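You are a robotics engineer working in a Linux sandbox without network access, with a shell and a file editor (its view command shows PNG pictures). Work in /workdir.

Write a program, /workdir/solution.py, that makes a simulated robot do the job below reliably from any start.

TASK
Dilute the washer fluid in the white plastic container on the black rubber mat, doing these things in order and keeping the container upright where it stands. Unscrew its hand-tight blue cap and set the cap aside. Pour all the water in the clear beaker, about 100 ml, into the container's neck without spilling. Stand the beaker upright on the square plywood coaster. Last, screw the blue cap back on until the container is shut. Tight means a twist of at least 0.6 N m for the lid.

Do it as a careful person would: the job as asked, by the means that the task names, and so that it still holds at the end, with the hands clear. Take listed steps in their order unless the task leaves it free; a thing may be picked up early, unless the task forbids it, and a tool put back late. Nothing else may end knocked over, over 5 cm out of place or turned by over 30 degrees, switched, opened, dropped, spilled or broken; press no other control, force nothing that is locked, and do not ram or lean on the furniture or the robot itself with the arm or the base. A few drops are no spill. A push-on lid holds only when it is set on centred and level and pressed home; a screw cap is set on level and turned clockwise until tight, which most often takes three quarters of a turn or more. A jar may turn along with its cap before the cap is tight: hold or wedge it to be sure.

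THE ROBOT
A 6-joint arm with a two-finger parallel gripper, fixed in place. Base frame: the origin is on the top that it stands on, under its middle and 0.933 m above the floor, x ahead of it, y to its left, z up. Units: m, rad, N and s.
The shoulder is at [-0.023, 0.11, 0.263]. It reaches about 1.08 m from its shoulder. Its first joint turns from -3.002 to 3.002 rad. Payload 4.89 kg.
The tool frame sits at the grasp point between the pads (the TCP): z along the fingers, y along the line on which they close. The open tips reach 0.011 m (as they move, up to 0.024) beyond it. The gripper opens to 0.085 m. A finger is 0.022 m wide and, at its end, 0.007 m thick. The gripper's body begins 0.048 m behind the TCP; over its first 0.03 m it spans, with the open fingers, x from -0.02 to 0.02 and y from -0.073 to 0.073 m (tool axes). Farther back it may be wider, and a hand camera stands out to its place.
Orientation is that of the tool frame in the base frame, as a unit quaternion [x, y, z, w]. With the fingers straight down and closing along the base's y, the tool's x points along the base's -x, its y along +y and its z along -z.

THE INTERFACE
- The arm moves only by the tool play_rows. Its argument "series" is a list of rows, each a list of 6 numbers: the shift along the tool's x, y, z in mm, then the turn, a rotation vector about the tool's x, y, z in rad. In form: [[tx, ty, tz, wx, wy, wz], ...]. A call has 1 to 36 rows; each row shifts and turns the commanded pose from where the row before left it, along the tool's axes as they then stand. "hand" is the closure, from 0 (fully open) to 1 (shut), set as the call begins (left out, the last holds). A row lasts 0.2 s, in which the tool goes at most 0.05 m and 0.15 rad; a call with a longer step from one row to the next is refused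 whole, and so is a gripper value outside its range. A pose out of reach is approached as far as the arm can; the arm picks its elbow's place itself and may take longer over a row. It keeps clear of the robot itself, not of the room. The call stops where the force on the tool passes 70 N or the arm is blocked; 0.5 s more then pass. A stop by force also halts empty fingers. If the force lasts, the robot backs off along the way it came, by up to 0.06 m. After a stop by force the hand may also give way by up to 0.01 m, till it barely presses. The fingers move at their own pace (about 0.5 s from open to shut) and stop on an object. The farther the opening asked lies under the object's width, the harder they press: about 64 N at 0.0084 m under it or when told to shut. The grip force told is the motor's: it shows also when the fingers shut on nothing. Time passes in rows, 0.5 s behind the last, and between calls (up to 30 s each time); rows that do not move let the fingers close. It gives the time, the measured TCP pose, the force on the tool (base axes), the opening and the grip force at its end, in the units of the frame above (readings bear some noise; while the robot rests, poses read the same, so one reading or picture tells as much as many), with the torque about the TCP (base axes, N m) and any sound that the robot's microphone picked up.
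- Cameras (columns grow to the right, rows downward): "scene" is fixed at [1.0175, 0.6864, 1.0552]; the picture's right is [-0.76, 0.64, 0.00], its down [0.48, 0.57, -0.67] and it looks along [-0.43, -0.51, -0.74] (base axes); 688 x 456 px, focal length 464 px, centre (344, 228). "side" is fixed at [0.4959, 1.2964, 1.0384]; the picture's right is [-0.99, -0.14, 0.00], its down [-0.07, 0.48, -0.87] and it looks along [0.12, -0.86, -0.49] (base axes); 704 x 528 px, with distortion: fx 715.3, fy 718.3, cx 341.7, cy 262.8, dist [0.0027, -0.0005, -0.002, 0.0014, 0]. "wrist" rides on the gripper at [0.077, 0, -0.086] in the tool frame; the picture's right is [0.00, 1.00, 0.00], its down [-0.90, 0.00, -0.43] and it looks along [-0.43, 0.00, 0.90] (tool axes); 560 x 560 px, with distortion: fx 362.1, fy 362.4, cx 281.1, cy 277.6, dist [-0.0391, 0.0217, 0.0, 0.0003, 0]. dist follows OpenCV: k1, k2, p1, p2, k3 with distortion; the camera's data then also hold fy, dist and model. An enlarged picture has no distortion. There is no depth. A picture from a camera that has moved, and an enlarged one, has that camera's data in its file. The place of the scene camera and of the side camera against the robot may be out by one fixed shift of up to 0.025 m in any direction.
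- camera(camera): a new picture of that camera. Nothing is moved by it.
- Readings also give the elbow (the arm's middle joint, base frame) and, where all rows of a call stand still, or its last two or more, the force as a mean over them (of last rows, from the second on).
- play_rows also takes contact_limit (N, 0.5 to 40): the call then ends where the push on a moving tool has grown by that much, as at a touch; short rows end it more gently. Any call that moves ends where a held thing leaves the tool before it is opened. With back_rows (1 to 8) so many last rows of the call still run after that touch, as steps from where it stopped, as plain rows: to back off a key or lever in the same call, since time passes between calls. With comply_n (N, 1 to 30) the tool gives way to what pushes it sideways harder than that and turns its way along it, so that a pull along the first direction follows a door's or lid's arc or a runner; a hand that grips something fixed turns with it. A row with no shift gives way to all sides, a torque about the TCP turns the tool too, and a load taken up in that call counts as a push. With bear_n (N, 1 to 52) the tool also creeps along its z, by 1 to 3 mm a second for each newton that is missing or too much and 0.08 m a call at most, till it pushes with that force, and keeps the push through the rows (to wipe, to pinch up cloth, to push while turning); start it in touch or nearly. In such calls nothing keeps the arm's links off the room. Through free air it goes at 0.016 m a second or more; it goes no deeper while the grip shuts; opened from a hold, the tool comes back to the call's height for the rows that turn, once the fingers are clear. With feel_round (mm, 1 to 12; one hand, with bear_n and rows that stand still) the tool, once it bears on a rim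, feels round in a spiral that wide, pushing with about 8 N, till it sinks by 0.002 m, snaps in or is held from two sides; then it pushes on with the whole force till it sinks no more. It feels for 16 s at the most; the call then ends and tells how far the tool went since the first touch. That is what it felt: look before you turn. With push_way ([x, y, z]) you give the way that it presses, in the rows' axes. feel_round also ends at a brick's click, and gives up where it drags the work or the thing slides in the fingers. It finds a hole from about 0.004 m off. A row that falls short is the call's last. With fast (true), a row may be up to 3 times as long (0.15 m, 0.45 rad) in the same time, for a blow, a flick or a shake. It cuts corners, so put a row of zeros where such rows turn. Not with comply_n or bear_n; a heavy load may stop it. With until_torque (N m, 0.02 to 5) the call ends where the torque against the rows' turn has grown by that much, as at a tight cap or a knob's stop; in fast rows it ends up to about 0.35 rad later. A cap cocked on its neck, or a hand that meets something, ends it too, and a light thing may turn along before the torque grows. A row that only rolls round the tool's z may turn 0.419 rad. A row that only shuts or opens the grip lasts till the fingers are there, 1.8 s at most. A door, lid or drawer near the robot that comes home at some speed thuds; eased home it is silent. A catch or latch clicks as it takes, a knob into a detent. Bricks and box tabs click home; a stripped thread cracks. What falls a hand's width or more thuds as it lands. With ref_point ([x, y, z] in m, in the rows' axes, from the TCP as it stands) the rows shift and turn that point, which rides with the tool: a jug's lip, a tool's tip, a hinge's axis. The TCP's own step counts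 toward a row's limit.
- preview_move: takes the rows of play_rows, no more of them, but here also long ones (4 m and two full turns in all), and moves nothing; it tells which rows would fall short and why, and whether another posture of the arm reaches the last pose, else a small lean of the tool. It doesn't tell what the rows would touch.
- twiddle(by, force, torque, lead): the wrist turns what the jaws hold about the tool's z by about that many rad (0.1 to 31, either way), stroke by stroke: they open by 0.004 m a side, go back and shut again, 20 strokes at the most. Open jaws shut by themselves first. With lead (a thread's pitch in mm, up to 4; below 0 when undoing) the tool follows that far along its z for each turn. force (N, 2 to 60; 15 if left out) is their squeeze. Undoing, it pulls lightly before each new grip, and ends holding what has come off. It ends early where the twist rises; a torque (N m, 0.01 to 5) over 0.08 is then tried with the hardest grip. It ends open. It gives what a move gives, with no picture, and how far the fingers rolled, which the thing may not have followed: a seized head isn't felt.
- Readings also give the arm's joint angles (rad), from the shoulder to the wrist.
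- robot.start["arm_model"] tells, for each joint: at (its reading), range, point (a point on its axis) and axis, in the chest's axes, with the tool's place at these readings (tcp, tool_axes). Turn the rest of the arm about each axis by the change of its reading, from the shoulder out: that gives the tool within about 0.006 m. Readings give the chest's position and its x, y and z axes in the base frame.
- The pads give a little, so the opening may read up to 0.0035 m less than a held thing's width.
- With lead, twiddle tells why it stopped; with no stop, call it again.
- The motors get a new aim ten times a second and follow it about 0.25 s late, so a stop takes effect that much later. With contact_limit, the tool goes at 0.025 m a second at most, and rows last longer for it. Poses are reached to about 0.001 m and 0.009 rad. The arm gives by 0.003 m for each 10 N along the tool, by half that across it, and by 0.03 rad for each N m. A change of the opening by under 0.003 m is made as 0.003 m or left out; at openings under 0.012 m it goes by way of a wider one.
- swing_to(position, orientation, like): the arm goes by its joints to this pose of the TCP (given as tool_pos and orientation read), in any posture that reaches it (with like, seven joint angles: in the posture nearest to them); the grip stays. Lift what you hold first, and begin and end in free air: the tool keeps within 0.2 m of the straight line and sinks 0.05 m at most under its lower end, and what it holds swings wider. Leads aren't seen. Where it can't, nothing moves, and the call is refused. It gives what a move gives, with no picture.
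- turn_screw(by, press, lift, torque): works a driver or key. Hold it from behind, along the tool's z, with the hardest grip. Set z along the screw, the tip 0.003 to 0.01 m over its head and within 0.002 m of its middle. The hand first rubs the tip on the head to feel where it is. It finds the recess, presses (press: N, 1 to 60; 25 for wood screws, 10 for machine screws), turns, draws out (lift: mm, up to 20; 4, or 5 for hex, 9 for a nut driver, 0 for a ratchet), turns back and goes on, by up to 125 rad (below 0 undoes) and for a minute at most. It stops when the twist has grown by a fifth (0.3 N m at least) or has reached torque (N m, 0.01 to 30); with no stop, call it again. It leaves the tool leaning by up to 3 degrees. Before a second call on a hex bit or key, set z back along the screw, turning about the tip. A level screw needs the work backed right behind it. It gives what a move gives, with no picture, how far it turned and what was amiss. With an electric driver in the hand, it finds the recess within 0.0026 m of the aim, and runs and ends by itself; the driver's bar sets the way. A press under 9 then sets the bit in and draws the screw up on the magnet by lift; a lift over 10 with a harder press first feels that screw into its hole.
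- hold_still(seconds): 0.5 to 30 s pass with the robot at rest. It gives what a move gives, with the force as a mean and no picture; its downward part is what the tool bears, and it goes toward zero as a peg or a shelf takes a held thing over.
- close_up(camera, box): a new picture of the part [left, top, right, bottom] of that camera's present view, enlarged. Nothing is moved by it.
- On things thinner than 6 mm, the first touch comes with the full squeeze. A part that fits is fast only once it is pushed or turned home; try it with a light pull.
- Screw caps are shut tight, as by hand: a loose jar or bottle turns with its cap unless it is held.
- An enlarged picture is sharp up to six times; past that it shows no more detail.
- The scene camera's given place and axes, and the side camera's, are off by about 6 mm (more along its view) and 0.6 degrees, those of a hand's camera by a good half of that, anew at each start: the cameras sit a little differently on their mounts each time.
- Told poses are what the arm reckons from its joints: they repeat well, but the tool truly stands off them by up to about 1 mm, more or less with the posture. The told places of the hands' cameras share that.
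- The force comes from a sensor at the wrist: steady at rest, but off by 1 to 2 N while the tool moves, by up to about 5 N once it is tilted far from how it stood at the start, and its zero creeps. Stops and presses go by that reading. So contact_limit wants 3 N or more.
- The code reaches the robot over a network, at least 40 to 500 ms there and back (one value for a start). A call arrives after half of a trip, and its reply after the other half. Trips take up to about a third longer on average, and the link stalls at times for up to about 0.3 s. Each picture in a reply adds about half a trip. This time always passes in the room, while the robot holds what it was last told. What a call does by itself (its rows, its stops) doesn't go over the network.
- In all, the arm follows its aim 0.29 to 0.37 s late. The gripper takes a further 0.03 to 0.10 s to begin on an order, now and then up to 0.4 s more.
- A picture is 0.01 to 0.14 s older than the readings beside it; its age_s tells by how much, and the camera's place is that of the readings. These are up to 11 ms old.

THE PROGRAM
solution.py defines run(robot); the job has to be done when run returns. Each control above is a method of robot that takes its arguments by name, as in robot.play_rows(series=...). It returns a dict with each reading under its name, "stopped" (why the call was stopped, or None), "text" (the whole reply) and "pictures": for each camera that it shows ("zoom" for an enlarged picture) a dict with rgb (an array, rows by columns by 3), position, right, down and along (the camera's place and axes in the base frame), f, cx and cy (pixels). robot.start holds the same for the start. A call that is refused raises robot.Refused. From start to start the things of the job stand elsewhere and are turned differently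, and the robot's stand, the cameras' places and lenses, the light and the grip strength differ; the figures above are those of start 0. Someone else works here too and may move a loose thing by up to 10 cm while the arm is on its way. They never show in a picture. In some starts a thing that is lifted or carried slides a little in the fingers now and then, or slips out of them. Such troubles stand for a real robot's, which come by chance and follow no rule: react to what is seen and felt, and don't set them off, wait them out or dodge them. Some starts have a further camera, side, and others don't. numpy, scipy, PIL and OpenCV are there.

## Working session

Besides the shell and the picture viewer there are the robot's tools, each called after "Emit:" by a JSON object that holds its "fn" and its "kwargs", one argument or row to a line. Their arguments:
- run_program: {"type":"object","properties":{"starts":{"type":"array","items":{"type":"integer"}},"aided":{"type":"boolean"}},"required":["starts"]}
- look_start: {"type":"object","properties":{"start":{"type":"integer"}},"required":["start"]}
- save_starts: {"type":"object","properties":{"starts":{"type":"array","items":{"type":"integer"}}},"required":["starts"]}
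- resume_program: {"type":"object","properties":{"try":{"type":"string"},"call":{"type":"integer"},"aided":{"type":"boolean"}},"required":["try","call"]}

Start 0 reads:
clock: 0.0
tool_pos: [0.2404, 0.3044, 0.5787]
orientation: [0.0, 1.0, 0.0, 0.0]
ft_force: [0.0, 0.0, 0.0]
wrist_torque: [0.0, 0.0, 0.0]
width: 0.0853
grip_force: 0.0
joint angles: [0.648, -0.318, 0.0, 1.485, 1.168, 1.571, 0.648]
elbow: [-0.0499, -0.0748, 0.6673]
chest position: [-0.0, 0.0, 0.263]
chest axes: [[1.0, 0.0, 0.0], [0.0, 1.0, 0.0], [0.0, 0.0, 1.0]]
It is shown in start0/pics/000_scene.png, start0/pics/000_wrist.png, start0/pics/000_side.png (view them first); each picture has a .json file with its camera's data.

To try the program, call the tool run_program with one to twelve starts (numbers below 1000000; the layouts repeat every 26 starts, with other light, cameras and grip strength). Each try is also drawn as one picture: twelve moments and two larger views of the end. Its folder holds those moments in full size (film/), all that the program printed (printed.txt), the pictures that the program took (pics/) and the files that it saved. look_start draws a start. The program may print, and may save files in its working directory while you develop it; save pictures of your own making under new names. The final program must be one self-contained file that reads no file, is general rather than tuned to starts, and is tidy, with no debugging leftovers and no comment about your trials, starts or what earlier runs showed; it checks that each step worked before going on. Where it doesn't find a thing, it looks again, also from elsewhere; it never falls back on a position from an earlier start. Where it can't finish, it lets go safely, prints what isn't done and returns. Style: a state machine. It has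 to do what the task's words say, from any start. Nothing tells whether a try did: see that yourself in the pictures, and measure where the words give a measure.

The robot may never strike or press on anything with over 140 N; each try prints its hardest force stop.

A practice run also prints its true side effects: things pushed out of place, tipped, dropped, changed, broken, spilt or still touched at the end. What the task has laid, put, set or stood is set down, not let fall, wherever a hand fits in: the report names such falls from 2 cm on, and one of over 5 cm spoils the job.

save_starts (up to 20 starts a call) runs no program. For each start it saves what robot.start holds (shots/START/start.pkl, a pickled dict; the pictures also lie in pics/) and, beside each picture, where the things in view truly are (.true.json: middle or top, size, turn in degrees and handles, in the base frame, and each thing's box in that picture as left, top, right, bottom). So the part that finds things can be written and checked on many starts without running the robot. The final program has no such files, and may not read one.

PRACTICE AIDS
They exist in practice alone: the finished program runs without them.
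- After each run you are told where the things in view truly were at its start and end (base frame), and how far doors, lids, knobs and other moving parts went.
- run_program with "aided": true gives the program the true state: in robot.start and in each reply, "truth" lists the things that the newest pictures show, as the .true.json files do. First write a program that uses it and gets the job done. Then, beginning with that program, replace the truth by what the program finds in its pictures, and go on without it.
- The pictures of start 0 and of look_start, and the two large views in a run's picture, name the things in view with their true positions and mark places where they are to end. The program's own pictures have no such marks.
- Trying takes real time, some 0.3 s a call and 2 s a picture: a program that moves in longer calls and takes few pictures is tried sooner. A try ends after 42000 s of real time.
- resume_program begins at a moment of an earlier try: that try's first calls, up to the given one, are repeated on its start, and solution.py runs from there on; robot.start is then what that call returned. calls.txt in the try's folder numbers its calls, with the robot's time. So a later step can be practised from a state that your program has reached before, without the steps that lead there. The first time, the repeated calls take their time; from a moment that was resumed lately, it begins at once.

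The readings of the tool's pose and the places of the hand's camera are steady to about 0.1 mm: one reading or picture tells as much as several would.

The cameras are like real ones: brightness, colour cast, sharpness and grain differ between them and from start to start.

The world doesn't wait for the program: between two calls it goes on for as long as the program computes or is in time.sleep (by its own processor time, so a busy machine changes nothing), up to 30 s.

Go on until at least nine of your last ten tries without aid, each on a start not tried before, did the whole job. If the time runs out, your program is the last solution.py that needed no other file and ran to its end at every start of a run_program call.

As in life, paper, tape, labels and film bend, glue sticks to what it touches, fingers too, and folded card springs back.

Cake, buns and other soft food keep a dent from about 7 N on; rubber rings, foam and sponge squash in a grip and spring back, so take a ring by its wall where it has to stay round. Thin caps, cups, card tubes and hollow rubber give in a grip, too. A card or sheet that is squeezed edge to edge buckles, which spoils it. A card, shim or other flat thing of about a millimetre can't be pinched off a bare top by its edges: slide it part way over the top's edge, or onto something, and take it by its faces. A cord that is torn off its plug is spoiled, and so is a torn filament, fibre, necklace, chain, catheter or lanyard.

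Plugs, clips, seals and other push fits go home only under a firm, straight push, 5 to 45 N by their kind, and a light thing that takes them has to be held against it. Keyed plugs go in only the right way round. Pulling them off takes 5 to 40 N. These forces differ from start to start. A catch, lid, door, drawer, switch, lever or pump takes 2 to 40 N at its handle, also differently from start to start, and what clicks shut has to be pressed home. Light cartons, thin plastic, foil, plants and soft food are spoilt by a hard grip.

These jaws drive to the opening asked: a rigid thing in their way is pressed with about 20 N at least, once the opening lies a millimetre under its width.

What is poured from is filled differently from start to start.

```bash
cd /workdir; ls -laR . | head -50; cat start0/pics/*.json; nproc; free -g; python3 -c "import cv2, scipy, numpy, sys; print(cv2.__version__, scipy.__version__, numpy.__version__, sys.version)"; pip list 2>/dev/null
```

```text
.:
total 16
drwxr-xr-x  4 agent agent 4096 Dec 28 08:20 .
drwxr-xr-x 22 root  root  4096 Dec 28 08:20 ..
drwxr-xr-x  2 agent agent 4096 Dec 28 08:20 pics
drwxr-xr-x  3 agent agent 4096 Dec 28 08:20 start0

./pics:
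total 8
drwxr-xr-x 2 agent agent 4096 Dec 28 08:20 .
drwxr-xr-x 4 agent agent 4096 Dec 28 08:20 ..

./start0:
total 12
drwxr-xr-x 3 agent agent 4096 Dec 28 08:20 .
drwxr-xr-x 4 agent agent 4096 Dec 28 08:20 ..
drwxr-xr-x 2 agent agent 4096 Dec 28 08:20 pics

./start0/pics:
total 1220
drwxr-xr-x 2 agent agent   4096 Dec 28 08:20 .
drwxr-xr-x 3 agent agent   4096 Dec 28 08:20 ..
-rw-r--r-- 1 agent agent    198 Jan  1  1970 000_scene.json
-rw-r--r-- 1 agent agent 363225 Jan  1  1970 000_scene.png
-rw-r--r-- 1 agent agent    276 Jan  1  1970 000_side.json
-rw-r--r-- 1 agent agent 449233 Jan  1  1970 000_side.png
-rw-r--r-- 1 agent agent    264 Jan  1  1970 000_wrist.json
-rw-r--r-- 1 agent agent 411950 Jan  1  1970 000_wrist.png
{"position": [1.0175, 0.6864, 1.0552], "right": [-0.7648, 0.6442, 0.0], "down": [0.4764, 0.5656, -0.6732], "along": [-0.4337, -0.5148, -0.7395], "f": 464.1, "cx": 344.0, "cy": 228.0, "age_s": 0.044}{"position": [0.4959, 1.2964, 1.0384], "right": [-0.9899, -0.1417, 0.0], "down": [-0.0693, 0.4839, -0.8724], "along": [0.1236, -0.8636, -0.4888], "f": 715.3, "cx": 341.7, "cy": 262.8, "fy": 718.3, "dist": [0.0027, -0.0005, -0.002, 0.0014, 0], "model": "radial", "age_s": 0.03}{"position": [0.1627, 0.3053, 0.6658], "right": [-0.0, 1.0, 0.0003], "down": [0.9028, -0.0001, 0.43], "along": [0.43, 0.0003, -0.9028], "f": 362.1, "cx": 281.1, "cy": 277.6, "fy": 362.4, "dist": [-0.0391, 0.0217, 0.0, 0.0003, 0], "model": "radial", "age_s": 0.053}2
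               total        used        free      shared  buff/cache   available
Mem:               3           0           3           0           0           3
Swap:              0           0           0
4.12.0 1.16.1 2.3.5 3.13.15 (main, Aug  5 2026, 12:25:43) [GCC 15.3.0]
```

View /workdir/start0/pics/000_scene.png

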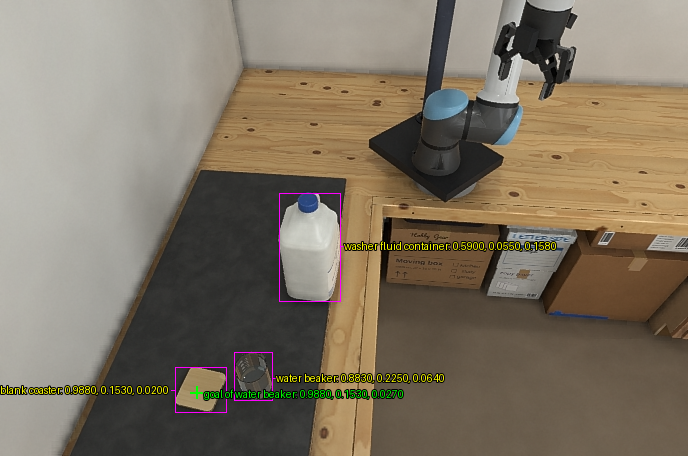

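View /workdir/start0/pics/000_wrist.png

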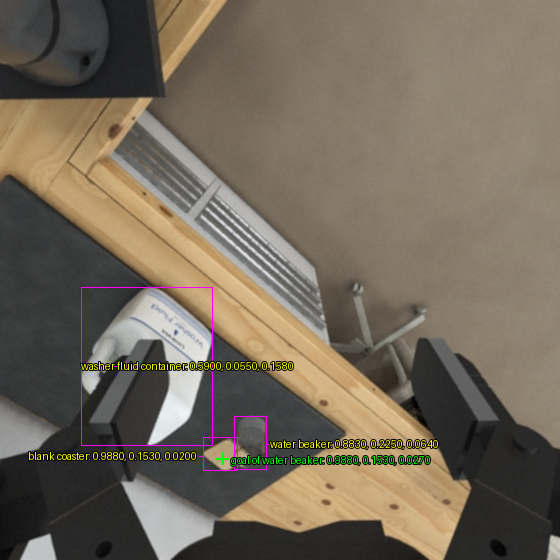

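View /workdir/start0/pics/000_side.png

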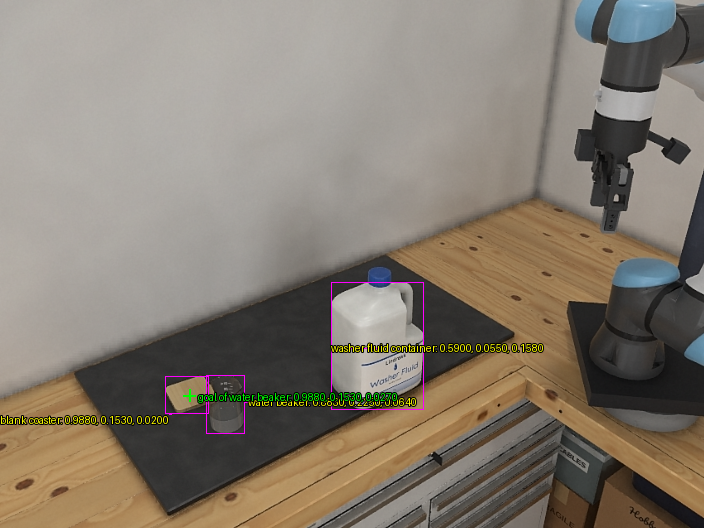

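Emit:
{"fn": "save_starts", "kwargs": {
  "starts": [0,1,2,3,4,5,6,7,8,9,10,11,12,13,14,15,16,17,18,19]
}}

```text
shots/0: start.pkl, pics/000_scene.true.json, pics/000_wrist.true.json, pics/000_side.true.json
shots/1: start.pkl, pics/000_scene.true.json, pics/000_wrist.true.json, pics/000_side.true.json
shots/2: start.pkl, pics/000_scene.true.json, pics/000_wrist.true.json, pics/000_side.true.json
shots/3: start.pkl, pics/000_scene.true.json, pics/000_wrist.true.json, pics/000_side.true.json
shots/4: start.pkl, pics/000_scene.true.json, pics/000_wrist.true.json, pics/000_side.true.json
shots/5: start.pkl, pics/000_scene.true.json, pics/000_wrist.true.json, pics/000_side.true.json
shots/6: start.pkl, pics/000_scene.true.json, pics/000_wrist.true.json, pics/000_side.true.json
shots/7: start.pkl, pics/000_scene.true.json, pics/000_wrist.true.json, pics/000_side.true.json
shots/8: start.pkl, pics/000_scene.true.json, pics/000_wrist.true.json, pics/000_side.true.json
shots/9: start.pkl, pics/000_scene.true.json, pics/000_wrist.true.json, pics/000_side.true.json
shots/10: start.pkl, pics/000_scene.true.json, pics/000_wrist.true.json, pics/000_side.true.json
shots/11: start.pkl, pics/000_scene.true.json, pics/000_wrist.true.json, pics/000_side.true.json
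shots/12: start.pkl, pics/000_scene.true.json, pics/000_wrist.true.json, pics/000_side.true.json
shots/13: start.pkl, pics/000_scene.true.json, pics/000_wrist.true.json, pics/000_side.true.json
shots/14: start.pkl, pics/000_scene.true.json, pics/000_wrist.true.json, pics/000_side.true.json
shots/15: start.pkl, pics/000_scene.true.json, pics/000_wrist.true.json, pics/000_side.true.json
shots/16: start.pkl, pics/000_scene.true.json, pics/000_wrist.true.json, pics/000_side.true.json
shots/17: start.pkl, pics/000_scene.true.json, pics/000_wrist.true.json, pics/000_side.true.json
shots/18: start.pkl, pics/000_scene.true.json, pics/000_wrist.true.json, pics/000_side.true.json
shots/19: start.pkl, pics/000_scene.true.json, pics/000_wrist.true.json, pics/000_side.true.json
```

Emit:
{"fn": "save_starts", "kwargs": {
  "starts": [20,21,22,23,24,25,26,27,28,29,30,31,32,33,34,35,36,37,38,39]
}}

```text
shots/20: start.pkl, pics/000_scene.true.json, pics/000_wrist.true.json, pics/000_side.true.json
shots/21: start.pkl, pics/000_scene.true.json, pics/000_wrist.true.json, pics/000_side.true.json
shots/22: start.pkl, pics/000_scene.true.json, pics/000_wrist.true.json, pics/000_side.true.json
shots/23: start.pkl, pics/000_scene.true.json, pics/000_wrist.true.json, pics/000_side.true.json
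shots/24: start.pkl, pics/000_scene.true.json, pics/000_wrist.true.json, pics/000_side.true.json
shots/25: start.pkl, pics/000_scene.true.json, pics/000_wrist.true.json, pics/000_side.true.json
shots/26: start.pkl, pics/000_scene.true.json, pics/000_wrist.true.json, pics/000_side.true.json
shots/27: start.pkl, pics/000_scene.true.json, pics/000_wrist.true.json, pics/000_side.true.json
shots/28: start.pkl, pics/000_scene.true.json, pics/000_wrist.true.json, pics/000_side.true.json
shots/29: start.pkl, pics/000_scene.true.json, pics/000_wrist.true.json, pics/000_side.true.json
shots/30: start.pkl, pics/000_scene.true.json, pics/000_wrist.true.json, pics/000_side.true.json
shots/31: start.pkl, pics/000_scene.true.json, pics/000_wrist.true.json, pics/000_side.true.json
shots/32: start.pkl, pics/000_scene.true.json, pics/000_wrist.true.json, pics/000_side.true.json
shots/33: start.pkl, pics/000_scene.true.json, pics/000_wrist.true.json, pics/000_side.true.json
shots/34: start.pkl, pics/000_scene.true.json, pics/000_wrist.true.json, pics/000_side.true.json
shots/35: start.pkl, pics/000_scene.true.json, pics/000_wrist.true.json, pics/000_side.true.json
shots/36: start.pkl, pics/000_scene.true.json, pics/000_wrist.true.json, pics/000_side.true.json
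shots/37: start.pkl, pics/000_scene.true.json, pics/000_wrist.true.json, pics/000_side.true.json
shots/38: start.pkl, pics/000_scene.true.json, pics/000_wrist.true.json, pics/000_side.true.json
shots/39: start.pkl, pics/000_scene.true.json, pics/000_wrist.true.json, pics/000_side.true.json
```

```bash
cd /workdir; cat shots/0/pics/000_scene.true.json; echo; python3 -c "
import pickle, numpy as np
np.set_printoptions(precision=4, suppress=True)
s=pickle.load(open('shots/0/start.pkl','rb'))
for k,v in s.items():
    if k=='pictures':
        for c,p in v.items(): print(c,{a:(b if a!='rgb' else b.shape) for a,b in p.items()})
    else: print(k,':',v)
"
python3 -c "
import json,pickle
for i in range(40):
    d=json.load(open(f'shots/{i}/pics/000_scene.true.json'))
    print(i,json.dumps(d)[:900])
" | head -8
```

```text
{"time_s": 0.0, "things": [{"name": "washer fluid container", "centre": [0.59, 0.055, 0.158], "size": [0.185, 0.128, 0.283], "yaw": -138.0, "tilt": 0, "foot_top_z": [0.016, 0.299], "handles": [[0.533, 0.003, 0.198]], "box": [279, 193, 340, 301]}, {"name": "water beaker", "centre": [0.883, 0.225, 0.064], "size": [0.075, 0.071, 0.095], "yaw": 8.0, "tilt": 0, "foot_top_z": [0.016, 0.111], "box": [234, 352, 272, 400]}, {"name": "blank coaster", "centre": [0.988, 0.153, 0.02], "size": [0.09, 0.09, 0.008], "yaw": 128.0, "tilt": 0, "foot_top_z": [0.016, 0.024], "box": [175, 367, 226, 412]}]}
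stopped : None
text : clock: 0.0
tool_pos: [0.2404, 0.3044, 0.5787]
orientation: [0.0, 1.0, 0.0, 0.0]
ft_force: [0.0, 0.0, 0.0]
wrist_torque: [0.0, 0.0, 0.0]
width: 0.0853
grip_force: 0.0
joint angles: [0.648, -0.318, 0.0, 1.485, 1.168, 1.571, 0.648]
elbow: [-0.0499, -0.0748, 0.6673]
chest position: [-0.0, 0.0, 0.263]
chest axes: [[1.0, 0.0, 0.0], [0.0, 1.0, 0.0], [0.0, 0.0, 1.0]]
clock : 0.0
tool_pos : [0.2404, 0.3044, 0.5787]
orientation : [0.0, 1.0, 0.0, 0.0]
ft_force : [0.0, 0.0, 0.0]
wrist_torque : [0.0, 0.0, 0.0]
width : 0.0853
grip_force : 0.0
joint angles : [0.648, -0.318, 0.0, 1.485, 1.168, 1.571, 0.648]
elbow : [-0.0499, -0.0748, 0.6673]
chest position : [-0.0, 0.0, 0.263]
chest axes : [[1.0, 0.0, 0.0], [0.0, 1.0, 0.0], [0.0, 0.0, 1.0]]
scene {'position': array([1.0175, 0.6864, 1.0552]), 'right': array([-0.7648,  0.6442,  0.    ]), 'down': array([ 0.4764,  0.5656, -0.6732]), 'along': array([-0.4337, -0.5148, -0.7395]), 'f': 464.1, 'cx': 344.0, 'cy': 228.0, 'age_s': 0.044, 'rgb': (456, 688, 3)}
wrist {'position': array([0.1627, 0.3053, 0.6658]), 'right': array([-0.    ,  1.    ,  0.0003]), 'down': array([ 0.9028, -0.0001,  0.43  ]), 'along': array([ 0.43  ,  0.0003, -0.9028]), 'f': 362.1, 'cx': 281.1, 'cy': 277.6, 'fy': 362.4, 'dist': array([-0.0391,  0.0217,  0.    ,  0.0003,  0.    ]), 'model': 'radial', 'age_s': 0.053, 'rgb': (560, 560, 3)}
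side {'position': array([0.4959, 1.2964, 1.0384]), 'right': array([-0.9899, -0.1417,  0.    ]), 'down': array([-0.0693,  0.4839, -0.8724]), 'along': array([ 0.1236, -0.8636, -0.4888]), 'f': 715.3, 'cx': 341.7, 'cy': 262.8, 'fy': 718.3, 'dist': array([ 0.0027, -0.0005, -0.002 ,  0.0014,  0.    ]), 'model': 'radial', 'age_s': 0.03, 'rgb': (528, 704, 3)}
arm_model : {'at': [0.64717, -0.31852, 0.0, 1.48493, 1.16693, 1.57045, 0.64717], 'range': [[-2.96706, 2.96706], [-1.65806, 1.95477], [0.0, 0.0], [0.03491, 2.86234], [-1.15192, 4.76475], [-2.96706, 2.96706], [-3.05433, 3.05433]], 'point': [[0.06, 0.0, 0.0], [-0.0232, 0.1101, 0.0], [-0.0232, 0.1101, 0.0], [-0.0504, -0.0747, 0.4037], [0.2371, 0.1427, 0.5579], [0.1606, 0.244, 0.5579], [0.2403, 0.3043, 0.4579]], 'axis': [[0.0, 0.0, 1.0], [-0.603, 0.7977, 0.0], [0.0, 0.0, 0.0], [-0.603, 0.7977, 0.0], [0.603, -0.7977, 0.0], [-0.7977, -0.603, -0.0004], [0.0001, 0.0005, -1.0]], 'slides': [False, False, False, False, False, False, False], 'tcp': [0.2404, 0.3044, 0.3159], 'tool_axes': [[-1.0, 0.0, -0.0001], [0.0, 1.0, 0.0005], [0.0001, 0.0005, -1.0]]}
0 {"time_s": 0.0, "things": [{"name": "washer fluid container", "centre": [0.59, 0.055, 0.158], "size": [0.185, 0.128, 0.283], "yaw": -138.0, "tilt": 0, "foot_top_z": [0.016, 0.299], "handles": [[0.533, 0.003, 0.198]], "box": [279, 193, 340, 301]}, {"name": "water beaker", "centre": [0.883, 0.225, 0.064], "size": [0.075, 0.071, 0.095], "yaw": 8.0, "tilt": 0, "foot_top_z": [0.016, 0.111], "box": [234, 352, 272, 400]}, {"name": "blank coaster", "centre": [0.988, 0.153, 0.02], "size": [0.09, 0.09, 0.008], "yaw": 128.0, "tilt": 0, "foot_top_z": [0.016, 0.024], "box": [175, 367, 226, 412]}]}
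1 {"time_s": 0.0, "things": [{"name": "washer fluid container", "centre": [0.222, -0.423, 0.158], "size": [0.185, 0.128, 0.283], "yaw": -60.0, "tilt": 0, "foot_top_z": [0.016, 0.299], "handles": [[0.261, -0.489, 0.198]], "box": [353, 155, 418, 233]}, {"name": "water beaker", "centre": [0.85, -0.444, 0.064], "size": [0.075, 0.071, 0.095], "yaw": 82.0, "tilt": 0, "foot_top_z": [0.016, 0.111], "box": [308, 377, 337, 414]}, {"name": "blank coaster", "centre": [0.668, -0.769, 0.02], "size": [0.09, 0.09, 0.008], "yaw": -143.0, "tilt": 0, "foot_top_z": [0.016, 0.024], "box": [220, 290, 255, 325]}, {"name": "lid", "centre": [0.222, -0.423, 0.292], "size": [0.048, 0.048, 0.022], "yaw": -60.0, "tilt": 0, "foot_top_z": [0.281, 0.303], "box": [379, 152, 395, 168]}]}
2 {"time_s": 0.0, "things": [{"name": "washer fluid container", "centre": [0.345, -0.472, 0.158], "size": [0.185, 0.128, 0.283], "yaw": -120.0, "tilt": 0, "foot_top_z": [0.016, 0.299], "handles": [[0.307, -0.539, 0.198]], "box": [292, 256, 420, 419]}, {"name": "water beaker", "centre": [0.764, -0.48, 0.064], "size": [0.075, 0.071, 0.095], "yaw": -117.0, "tilt": 0, "foot_top_z": [0.016, 0.111], "box": [382, 139, 419, 195]}, {"name": "blank coaster", "centre": [0.593, -0.761, 0.02], "size": [0.09, 0.09, 0.008], "yaw": -102.0, "tilt": 0, "foot_top_z": [0.016, 0.024], "box": [501, 247, 557, 300]}, {"name": "lid", "centre": [0.345, -0.472, 0.292], "size": [0.048, 0.048, 0.022], "yaw": -120.0, "tilt": 0, "foot_top_z": [0.281, 0.303], "box": [342, 274, 377, 311]}]}
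3 {"time_s": 0.0, "things": [{"name": "washer fluid container", "centre": [0.331, -0.734, 0.158], "size": [0.185, 0.128, 0.283], "yaw": 54.0, "tilt": 0, "foot_top_z": [0.016, 0.299], "handles": [[0.376, -0.672, 0.198]], "box": [242, 207, 313, 342]}, {"name": "water beaker", "centre": [0.521, -0.576, 0.064], "size": [0.075, 0.071, 0.095], "yaw": -154.0, "tilt": 0, "foot_top_z": [0.016, 0.111], "box": [216, 361, 261, 422]}, {"name": "blank coaster", "centre": [0.597, -0.699, 0.02], "size": [0.09, 0.09, 0.008], "yaw": -9.0, "tilt": 0, "foot_top_z": [0.016, 0.024], "box": [151, 356, 205, 408]}]}
4 {"time_s": 0.0, "things": [{"name": "washer fluid container", "centre": [0.578, -0.235, 0.158], "size": [0.185, 0.128, 0.283], "yaw": -4.0, "tilt": 0, "foot_top_z": [0.016, 0.299], "handles": [[0.655, -0.241, 0.198]], "box": [326, 188, 396, 279]}, {"name": "water beaker", "centre": [0.81, 0.257, 0.064], "size": [0.075, 0.071, 0.095], "yaw": 72.0, "tilt": 0, "foot_top_z": [0.016, 0.111], "box": [304, 396, 342, 456]}, {"name": "blank coaster", "centre": [0.915, 0.023, 0.02], "size": [0.09, 0.09, 0.008], "yaw": -173.0, "tilt": 0, "foot_top_z": [0.016, 0.024], "box": [235, 337, 280, 378]}, {"name": "lid", "centre": [0.578, -0.235, 0.292], "size": [0.048, 0.048, 0.022], "yaw": -4.0, "tilt": 0, "foot_top_z": [0.281, 0.303], "box": [352, 177, 370, 193]}]}
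5 {"time_s": 0.0, "things": [{"name": "washer fluid container", "centre": [0.218, -0.544, 0.158], "size": [0.185, 0.128, 0.283], "yaw": -10.0, "tilt": 0, "foot_top_z": [0.016, 0.299], "handles": [[0.294, -0.558, 0.198]], "box": [283, 162, 323, 243]}, {"name": "water beaker", "centre": [0.615, -0.595, 0.064], "size": [0.075, 0.071, 0.095], "yaw": 64.0, "tilt": 0, "foot_top_z": [0.016, 0.111], "box": [301, 285, 328, 325]}, {"name": "blank coaster", "centre": [0.863, -0.561, 0.02], "size": [0.09, 0.09, 0.008], "yaw": 159.0, "tilt": 0, "foot_top_z": [0.016, 0.024], "box": [332, 373, 370, 414]}, {"name": "lid", "centre": [0.218, -0.544, 0.292], "size": [0.048, 0.048, 0.022], "yaw": -10.0, "tilt": 0, "foot_top_z": [0.281, 0.303], "box": [293, 157, 308, 170]}]}
6 {"time_s": 0.0, "things": [{"name": "washer fluid container", "centre": [0.551, -0.654, 0.158], "size": [0.185, 0.128, 0.283], "yaw": -150.0, "tilt": 0, "foot_top_z": [0.016, 0.299], "handles": [[0.485, -0.693, 0.198]], "box": [270, 213, 359, 329]}, {"name": "water beaker", "centre": [0.69, -0.356, 0.064], "size": [0.075, 0.071, 0.095], "yaw": -103.0, "tilt": 0, "foot_top_z": [0.016, 0.111], "box": [246, 376, 287, 435]}, {"name": "blank coaster", "centre": [0.898, -0.546, 0.02], "size": [0.09, 0.09, 0.008], "yaw": -67.0, "tilt": 0, "foot_top_z": [0.016, 0.024], "box": [144, 334, 195, 380]}]}
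7 {"time_s": 0.0, "things": [{"name": "washer fluid container", "centre": [0.578, -0.155, 0.158], "size": [0.185, 0.128, 0.283], "yaw": 37.0, "tilt": 0, "foot_top_z": [0.016, 0.299], "handles": [[0.639, -0.108, 0.198]], "box": [314, 174, 365, 269]}, {"name": "water beaker", "centre": [0.827, -0.061, 0.064], "size": [0.075, 0.071, 0.095], "yaw": 125.0, "tilt": 0, "foot_top_z": [0.016, 0.111], "box": [277, 283, 307, 321]}, {"name": "blank coaster", "centre": [0.915, 0.205, 0.02], "size": [0.09, 0.09, 0.008], "yaw": 56.0, "tilt": 0, "foot_top_z": [0.016, 0.024], "box": [308, 386, 347, 429]}, {"name": "lid", "centre": [0.578, -0.155, 0.292], "size": [0.048, 0.048, 0.022], "yaw": 37.0, "tilt": 0, "foot_top_z": [0.281, 0.303], "box": [330, 175, 348, 193]}]}Traceback (most recent call last):
  File "<string>", line 5, in <module>
    print(i,json.dumps(d)[:900])
    ~~~~~^^^^^^^^^^^^^^^^^^^^^^^
BrokenPipeError: [Errno 32] Broken pipe
```

```bash
cd /workdir; python3 -c "
import json,pickle,numpy as np
for i in range(40):
    T={}
    for c in ['scene','side','wrist']:
        d=json.load(open(f'shots/{i}/pics/000_{c}.true.json'))
        for t in d['things']: T[t['name']]=t
    s=pickle.load(open(f'shots/{i}/start.pkl','rb'))
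    o=[]
    for n in T:
        t=T[n]; o.append('%s %s r=%.2f y%d %s'%(n[:7],t['centre'],np.hypot(*t['centre'][:2]),t['yaw'], t['size'] if i<2 or n=='water beaker' else ''))
    print(i,' | '.join(o)); print('    ',s['tool_pos'],s['orientation'],s['chest position'],list(s['pictures']), s['pictures']['scene']['position'], s['pictures']['scene']['rgb'].shape)
"
mkdir -p work; python3 -c "
import pickle,numpy as np,cv2
for cam in ['scene','side','wrist']:
  for b in range(2):
    ims=[]
    for i in range(b*12,b*12+12):
        s=pickle.load(open(f'shots/{i}/start.pkl','rb'))
        im=cv2.resize(s['pictures'][cam]['rgb'][...,::-1],(520,380),interpolation=cv2.INTER_AREA)
        cv2.putText(im,str(i),(5,25),0,0.8,(0,255,255),2); ims.append(im)
    cv2.imwrite(f'work/m_{cam}{b}.png',np.vstack([np.hstack(ims[r*3:r*3+3]) for r in range(4)]))
"
```

```text
0 washer  [0.59, 0.055, 0.158] r=0.59 y-138 [0.185, 0.128, 0.283] | water b [0.883, 0.225, 0.064] r=0.91 y8 [0.075, 0.071, 0.095] | blank c [0.988, 0.153, 0.02] r=1.00 y128 [0.09, 0.09, 0.008]
     [0.2404, 0.3044, 0.5787] [0.0, 1.0, 0.0, 0.0] [-0.0, 0.0, 0.263] ['scene', 'wrist', 'side'] [1.0175 0.6864 1.0552] (456, 688, 3)
1 washer  [0.222, -0.423, 0.158] r=0.48 y-60 [0.185, 0.128, 0.283] | water b [0.85, -0.444, 0.064] r=0.96 y82 [0.075, 0.071, 0.095] | blank c [0.668, -0.769, 0.02] r=1.02 y-143 [0.09, 0.09, 0.008] | lid [0.222, -0.423, 0.292] r=0.48 y-60 [0.048, 0.048, 0.022]
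     [-0.0116, -0.5123, 0.5099] [0.0, 1.0, 0.0, 0.0] [0.0002, -0.0, 0.2632] ['scene', 'wrist', 'side'] [ 1.0106 -0.3418  1.0997] (456, 688, 3)
2 washer  [0.345, -0.472, 0.158] r=0.58 y-120  | water b [0.764, -0.48, 0.064] r=0.90 y-117 [0.075, 0.071, 0.095] | blank c [0.593, -0.761, 0.02] r=0.96 y-102  | lid [0.345, -0.472, 0.292] r=0.58 y-120 
     [0.2935, -0.2539, 0.5963] [-0.001, 1.0, 0.0, 0.0] [0.0001, 0.0, 0.263] ['scene', 'wrist', 'side'] [-0.0439 -0.5403  1.0581] (456, 688, 3)
3 washer  [0.331, -0.734, 0.158] r=0.81 y54  | water b [0.521, -0.576, 0.064] r=0.78 y-154 [0.075, 0.071, 0.095] | blank c [0.597, -0.699, 0.02] r=0.92 y-9 
     [0.334, -0.1977, 0.591] [0.0, 1.0, 0.0, 0.0] [0.0001, -0.0001, 0.2633] ['scene', 'wrist', 'side'] [ 0.71   -0.0107  0.9733] (456, 688, 3)
4 washer  [0.578, -0.235, 0.158] r=0.62 y-4  | water b [0.81, 0.257, 0.064] r=0.85 y72 [0.075, 0.071, 0.095] | blank c [0.915, 0.023, 0.02] r=0.92 y-173  | lid [0.578, -0.235, 0.292] r=0.62 y-4 
     [0.5135, -0.1733, 0.5881] [0.0, 1.0, 0.0, 0.0] [0.0002, -0.0002, 0.2631] ['scene', 'wrist', 'side'] [0.8907 0.6941 0.85  ] (456, 688, 3)
5 washer  [0.218, -0.544, 0.158] r=0.59 y-10  | water b [0.615, -0.595, 0.064] r=0.86 y64 [0.075, 0.071, 0.095] | blank c [0.863, -0.561, 0.02] r=1.03 y159  | lid [0.218, -0.544, 0.292] r=0.59 y-10 
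     [0.293, -0.3723, 0.5692] [0.001, 1.0, -0.001, 0.0] [-0.0001, -0.0001, 0.2629] ['scene', 'wrist', 'side'] [ 1.2453 -0.6862  0.9052] (456, 688, 3)
6 washer  [0.551, -0.654, 0.158] r=0.86 y-150  | water b [0.69, -0.356, 0.064] r=0.78 y-103 [0.075, 0.071, 0.095] | blank c [0.898, -0.546, 0.02] r=1.05 y-67 
     [0.292, -0.2557, 0.6275] [-0.001, 1.0, 0.0, 0.0] [-0.0001, -0.0001, 0.263] ['scene', 'wrist', 'side'] [0.6357 0.2082 0.9404] (456, 688, 3)
7 washer  [0.578, -0.155, 0.158] r=0.60 y37  | water b [0.827, -0.061, 0.064] r=0.83 y125 [0.075, 0.071, 0.095] | blank c [0.915, 0.205, 0.02] r=0.94 y56  | lid [0.578, -0.155, 0.292] r=0.60 y37 
     [0.4668, -0.1875, 0.5527] [0.0, 1.0, 0.0, 0.001] [0.0001, -0.0002, 0.2632] ['scene', 'wrist', 'side'] [1.0428 0.4374 1.0337] (456, 688, 3)
8 washer  [0.535, -0.027, 0.158] r=0.54 y-153  | water b [1.014, 0.289, 0.064] r=1.05 y-163 [0.075, 0.071, 0.095] | blank c [0.89, 0.012, 0.02] r=0.89 y-91  | lid [0.535, -0.027, 0.292] r=0.54 y-153 
     [0.5423, -0.1412, 0.5502] [0.0, 1.0, 0.0, 0.0] [0.0, 0.0, 0.2632] ['scene', 'wrist', 'side'] [1.2547 0.7042 0.8173] (456, 688, 3)
9 washer  [0.298, -0.458, 0.158] r=0.55 y-84  | water b [0.881, -0.374, 0.064] r=0.96 y79 [0.075, 0.071, 0.095] | blank c [0.657, -0.565, 0.02] r=0.87 y76  | lid [0.298, -0.458, 0.292] r=0.55 y-84 
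     [0.2796, -0.269, 0.581] [0.0, 1.0, 0.0, 0.0] [-0.0001, 0.0001, 0.263] ['scene', 'wrist', 'side'] [-0.126  -0.6503  0.9498] (456, 688, 3)
10 washer  [0.853, 0.286, 0.158] r=0.90 y-127  | water b [0.764, 0.01, 0.064] r=0.76 y-108 [0.075, 0.071, 0.095] | blank c [0.354, 0.198, 0.02] r=0.41 y-89 
     [0.3865, -0.0346, 0.6242] [0.0, 1.0, 0.002, 0.001] [0.0, 0.0001, 0.2631] ['scene', 'wrist', 'side'] [ 0.9638 -0.1481  1.036 ] (456, 688, 3)
11 washer  [0.861, 0.23, 0.158] r=0.89 y90  | water b [0.58, -0.034, 0.064] r=0.58 y-20 [0.075, 0.071, 0.095] | blank c [0.469, 0.329, 0.02] r=0.57 y50 
     [0.3825, -0.0666, 0.6353] [0.0, 1.0, 0.0, 0.0] [0.0, 0.0001, 0.2631] ['scene', 'wrist', 'side'] [ 1.1102 -0.5482  1.1576] (456, 688, 3)
12 washer  [0.334, -0.592, 0.158] r=0.68 y-79  | water b [0.676, -0.526, 0.064] r=0.86 y-108 [0.075, 0.071, 0.095] | blank c [0.862, -0.626, 0.02] r=1.07 y64 
     [0.4466, -0.1581, 0.5504] [-0.003, 1.0, -0.002, -0.001] [0.0, 0.0, 0.2629] ['scene', 'wrist', 'side'] [ 1.301  -0.1198  1.3764] (456, 688, 3)
13 washer  [0.792, 0.326, 0.158] r=0.86 y-177  | water b [0.418, -0.031, 0.064] r=0.42 y-84 [0.075, 0.071, 0.095] | blank c [0.369, 0.26, 0.02] r=0.45 y110 
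     [0.3841, 0.2778, 0.5323] [0.0, 1.0, 0.0, -0.001] [-0.0001, -0.0, 0.2629] ['scene', 'wrist', 'side'] [ 0.8193 -0.4015  0.9602] (456, 688, 3)
14 washer  [0.215, -0.62, 0.158] r=0.66 y-157  | water b [0.811, -0.62, 0.064] r=1.02 y56 [0.075, 0.071, 0.095] | blank c [0.64, -0.67, 0.02] r=0.93 y59 
     [0.4979, -0.1686, 0.563] [0.0, 1.0, 0.0, 0.0] [0.0002, 0.0, 0.2629] ['scene', 'wrist', 'side'] [ 1.1582 -0.3597  0.9412] (456, 688, 3)
15 washer  [0.354, -0.531, 0.158] r=0.64 y42  | water b [0.545, -0.491, 0.064] r=0.73 y-157 [0.075, 0.071, 0.095] | blank c [0.548, -0.79, 0.02] r=0.96 y-115 
     [0.4961, -0.1809, 0.5518] [0.0, 1.0, 0.0, 0.0] [-0.0, 0.0002, 0.263] ['scene', 'wrist', 'side'] [ 0.926  -0.7529  1.0532] (456, 688, 3)
16 washer  [0.614, -0.237, 0.158] r=0.66 y-57  | water b [0.913, 0.099, 0.064] r=0.92 y171 [0.075, 0.071, 0.095] | blank c [0.882, -0.082, 0.02] r=0.89 y-19  | lid [0.614, -0.237, 0.292] r=0.66 y-57 
     [0.4605, -0.1142, 0.6075] [0.0, 1.0, 0.0, -0.001] [0.0, 0.0001, 0.2631] ['scene', 'wrist', 'side'] [0.7258 0.6146 0.8491] (456, 688, 3)
17 washer  [0.646, -0.214, 0.158] r=0.68 y25  | water b [0.89, 0.272, 0.064] r=0.93 y52 [0.075, 0.071, 0.095] | blank c [0.98, -0.027, 0.02] r=0.98 y-81  | lid [0.646, -0.214, 0.292] r=0.68 y25 
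     [0.4031, -0.2116, 0.5982] [0.0, 1.0, 0.0, 0.0] [-0.0, 0.0001, 0.263] ['scene', 'wrist', 'side'] [1.1879 0.4154 0.958 ] (456, 688, 3)
18 washer  [0.326, -0.502, 0.158] r=0.60 y154  | water b [0.638, -0.683, 0.064] r=0.93 y86 [0.075, 0.071, 0.095] | blank c [0.808, -0.659, 0.02] r=1.04 y65  | lid [0.326, -0.502, 0.292] r=0.60 y154 
     [-0.0056, -0.474, 0.5556] [0.0, 1.0, 0.0, 0.0] [0.0002, -0.0001, 0.2629] ['scene', 'wrist', 'side'] [0.836  0.2505 0.8109] (456, 688, 3)
19 washer  [0.873, 0.029, 0.158] r=0.87 y-86  | water b [0.71, 0.164, 0.064] r=0.73 y-28 [0.075, 0.071, 0.095] | blank c [0.513, -0.02, 0.02] r=0.51 y-31 
     [0.4504, 0.0842, 0.5571] [0.0, 1.0, 0.0, 0.0] [0.0, -0.0001, 0.2629] ['scene', 'wrist', 'side'] [ 1.1635 -0.5164  1.2027] (456, 688, 3)
20 washer  [0.754, -0.134, 0.158] r=0.77 y-43  | water b [1.044, 0.193, 0.064] r=1.06 y117 [0.075, 0.071, 0.095] | blank c [0.93, 0.095, 0.02] r=0.93 y-13 
     [0.2945, -0.2526, 0.6307] [0.0, 1.0, 0.001, 0.0] [-0.0, -0.0001, 0.263] ['scene', 'wrist', 'side'] [1.0927 0.6771 0.8714] (456, 688, 3)
21 washer  [0.53, 0.018, 0.158] r=0.53 y-135  | water b [0.811, 0.358, 0.064] r=0.89 y99 [0.075, 0.071, 0.095] | blank c [1.006, 0.109, 0.02] r=1.01 y113  | lid [0.53, 0.018, 0.292] r=0.53 y-135 
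     [0.3471, 0.1735, 0.606] [-0.001, 1.0, 0.0, 0.0] [0.0001, -0.0001, 0.263] ['scene', 'wrist', 'side'] [1.1939 0.5962 0.9299] (456, 688, 3)
22 washer  [0.243, -0.714, 0.158] r=0.75 y-107  | water b [0.48, -0.555, 0.064] r=0.73 y-111 [0.075, 0.071, 0.095] | blank c [0.582, -0.686, 0.02] r=0.90 y-103  | lid [0.243, -0.714, 0.292] r=0.75 y-107 
     [0.0456, -0.4724, 0.5105] [0.0, 1.0, -0.001, -0.001] [0.0001, -0.0002, 0.2631] ['scene', 'wrist', 'side'] [ 0.8848 -0.5473  1.0218] (456, 688, 3)
23 washer  [0.613, -0.238, 0.158] r=0.66 y-103  | water b [0.7, 0.139, 0.064] r=0.71 y-179 [0.075, 0.071, 0.095] | blank c [1.056, 0.144, 0.02] r=1.07 y-20  | lid [0.613, -0.238, 0.292] r=0.66 y-103 
     [0.4657, 0.0899, 0.5352] [0.0, 1.0, 0.0, 0.0] [0.0002, 0.0002, 0.263] ['scene', 'wrist', 'side'] [1.2759 0.3481 1.0543] (456, 688, 3)
24 washer  [0.72, -0.064, 0.158] r=0.72 y-120  | water b [0.962, 0.243, 0.064] r=0.99 y131 [0.075, 0.071, 0.095] | blank c [1.012, 0.357, 0.02] r=1.07 y-44 
     [0.351, 0.1644, 0.5804] [0.0, 1.0, -0.001, 0.001] [-0.0001, -0.0002, 0.2631] ['scene', 'wrist', 'side'] [1.3364 0.6586 0.8306] (456, 688, 3)
25 washer  [0.818, -0.02, 0.158] r=0.82 y-50  | water b [0.543, -0.002, 0.064] r=0.54 y-100 [0.075, 0.071, 0.095] | blank c [0.601, 0.244, 0.02] r=0.65 y178 
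     [0.4174, 0.1572, 0.5547] [0.0, 1.0, -0.001, 0.001] [0.0, -0.0, 0.2631] ['scene', 'wrist', 'side'] [1.269  0.1056 0.8047] (456, 688, 3)
26 washer  [0.59, 0.055, 0.158] r=0.59 y-138  | water b [0.883, 0.225, 0.064] r=0.91 y8 [0.075, 0.071, 0.095] | blank c [0.988, 0.153, 0.02] r=1.00 y127 
     [0.3569, -0.2564, 0.603] [0.001, 1.0, 0.001, 0.0] [-0.0001, 0.0001, 0.2628] ['scene', 'wrist', 'side'] [1.1643 0.5881 0.9021] (456, 688, 3)
27 washer  [0.222, -0.423, 0.158] r=0.48 y-60  | water b [0.85, -0.444, 0.064] r=0.96 y82 [0.075, 0.071, 0.095] | blank c [0.668, -0.769, 0.02] r=1.02 y-143  | lid [0.222, -0.423, 0.292] r=0.48 y-60 
     [0.4531, -0.1394, 0.547] [-0.002, 1.0, -0.001, 0.001] [0.0001, 0.0, 0.2631] ['scene', 'wrist', 'side'] [-0.3061 -0.7122  0.8765] (456, 688, 3)
28 washer  [0.345, -0.472, 0.158] r=0.58 y-120  | water b [0.764, -0.48, 0.064] r=0.90 y-117 [0.075, 0.071, 0.095] | blank c [0.593, -0.761, 0.02] r=0.96 y-102  | lid [0.345, -0.472, 0.292] r=0.58 y-120 
     [0.382, -0.281, 0.5653] [0.0, 1.0, 0.0, 0.0] [-0.0, -0.0001, 0.2629] ['scene', 'wrist', 'side'] [ 1.2275 -0.2813  0.7975] (456, 688, 3)
29 washer  [0.331, -0.734, 0.158] r=0.81 y54  | water b [0.521, -0.576, 0.064] r=0.78 y-154 [0.075, 0.071, 0.095] | blank c [0.597, -0.699, 0.02] r=0.92 y-9 
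     [0.0213, -0.4737, 0.562] [0.0, 1.0, 0.0, 0.0] [-0.0, -0.0001, 0.2629] ['scene', 'wrist', 'side'] [0.6768 0.1689 1.2316] (456, 688, 3)
30 washer  [0.578, -0.235, 0.158] r=0.62 y-4  | water b [0.81, 0.257, 0.064] r=0.85 y72 [0.075, 0.071, 0.095] | blank c [0.915, 0.023, 0.02] r=0.92 y-173  | lid [0.578, -0.235, 0.292] r=0.62 y-4 
     [0.4712, -0.0541, 0.5773] [0.0, 1.0, 0.0, 0.0] [-0.0001, 0.0001, 0.263] ['scene', 'wrist', 'side'] [ 0.0873 -0.5945  0.7719] (456, 688, 3)
31 washer  [0.218, -0.544, 0.158] r=0.59 y-10  | water b [0.615, -0.595, 0.064] r=0.86 y64 [0.075, 0.071, 0.095] | blank c [0.863, -0.561, 0.02] r=1.03 y159  | lid [0.218, -0.544, 0.292] r=0.59 y-10 
     [0.2428, -0.3033, 0.6209] [-0.002, 1.0, -0.001, 0.0] [0.0, -0.0001, 0.263] ['scene', 'wrist', 'side'] [-0.373  -0.4568  0.7964] (456, 688, 3)
32 washer  [0.551, -0.654, 0.158] r=0.86 y-150  | water b [0.69, -0.356, 0.064] r=0.78 y-103 [0.075, 0.071, 0.095] | blank c [0.898, -0.546, 0.02] r=1.05 y-67 
     [0.1063, -0.47, 0.6192] [0.001, 1.0, 0.001, 0.0] [-0.0001, 0.0001, 0.2629] ['scene', 'wrist', 'side'] [ 1.3443 -0.4571  0.8486] (456, 688, 3)
33 washer  [0.578, -0.155, 0.158] r=0.60 y37  | water b [0.827, -0.061, 0.064] r=0.83 y125 [0.075, 0.071, 0.095] | blank c [0.915, 0.205, 0.02] r=0.94 y56  | lid [0.578, -0.155, 0.292] r=0.60 y37 
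     [0.4625, -0.1055, 0.5973] [0.0, 1.0, 0.001, 0.0] [-0.0, 0.0001, 0.2629] ['scene', 'wrist', 'side'] [0.4153 0.6609 0.871 ] (456, 688, 3)
34 washer  [0.535, -0.027, 0.158] r=0.54 y-153  | water b [1.014, 0.289, 0.064] r=1.05 y-163 [0.075, 0.071, 0.095] | blank c [0.89, 0.012, 0.02] r=0.89 y-91  | lid [0.535, -0.027, 0.292] r=0.54 y-153 
     [0.5188, -0.0006, 0.55] [0.0, 1.0, 0.0, 0.0] [0.0002, 0.0001, 0.2629] ['scene', 'wrist', 'side'] [1.2732 0.4101 1.0385] (456, 688, 3)
35 washer  [0.298, -0.458, 0.158] r=0.55 y-84  | water b [0.881, -0.375, 0.064] r=0.96 y79 [0.075, 0.071, 0.095] | blank c [0.657, -0.565, 0.02] r=0.87 y76  | lid [0.298, -0.458, 0.292] r=0.55 y-84 
     [0.36, -0.2477, 0.5577] [0.0, 1.0, 0.0, 0.0] [0.0, 0.0001, 0.263] ['scene', 'wrist', 'side'] [ 0.0261 -0.687   1.0642] (456, 688, 3)
36 washer  [0.853, 0.286, 0.158] r=0.90 y-127  | water b [0.764, 0.01, 0.064] r=0.76 y-108 [0.075, 0.071, 0.095] | blank c [0.354, 0.198, 0.02] r=0.41 y-89 
     [0.4707, 0.0369, 0.5325] [0.0, 1.0, 0.0, 0.0] [0.0, -0.0002, 0.263] ['scene', 'wrist', 'side'] [ 1.0288 -0.1946  0.9677] (456, 688, 3)
37 washer  [0.861, 0.23, 0.158] r=0.89 y90  | water b [0.58, -0.034, 0.064] r=0.58 y-20 [0.075, 0.071, 0.095] | blank c [0.469, 0.329, 0.02] r=0.57 y50 
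     [0.379, 0.285, 0.5609] [0.0, 1.0, 0.0, 0.002] [0.0001, -0.0, 0.2629] ['scene', 'wrist', 'side'] [ 0.7059 -0.4465  0.9326] (456, 688, 3)
38 washer  [0.334, -0.592, 0.158] r=0.68 y-79  | water b [0.676, -0.526, 0.064] r=0.86 y-108 [0.075, 0.071, 0.095] | blank c [0.862, -0.626, 0.02] r=1.07 y64 
     [0.4099, -0.2386, 0.6386] [-0.001, 1.0, 0.0, 0.0] [-0.0, -0.0, 0.2631] ['scene', 'wrist', 'side'] [ 1.288  -0.4036  0.9316] (456, 688, 3)
39 washer  [0.792, 0.326, 0.158] r=0.86 y-177  | water b [0.418, -0.031, 0.064] r=0.42 y-84 [0.075, 0.071, 0.095] | blank c [0.369, 0.26, 0.02] r=0.45 y110 
     [0.3781, 0.0883, 0.6338] [0.0, 1.0, 0.0, 0.0] [0.0001, -0.0001, 0.2629] ['scene', 'wrist', 'side'] [ 1.3557 -0.4318  1.0267] (456, 688, 3)
```

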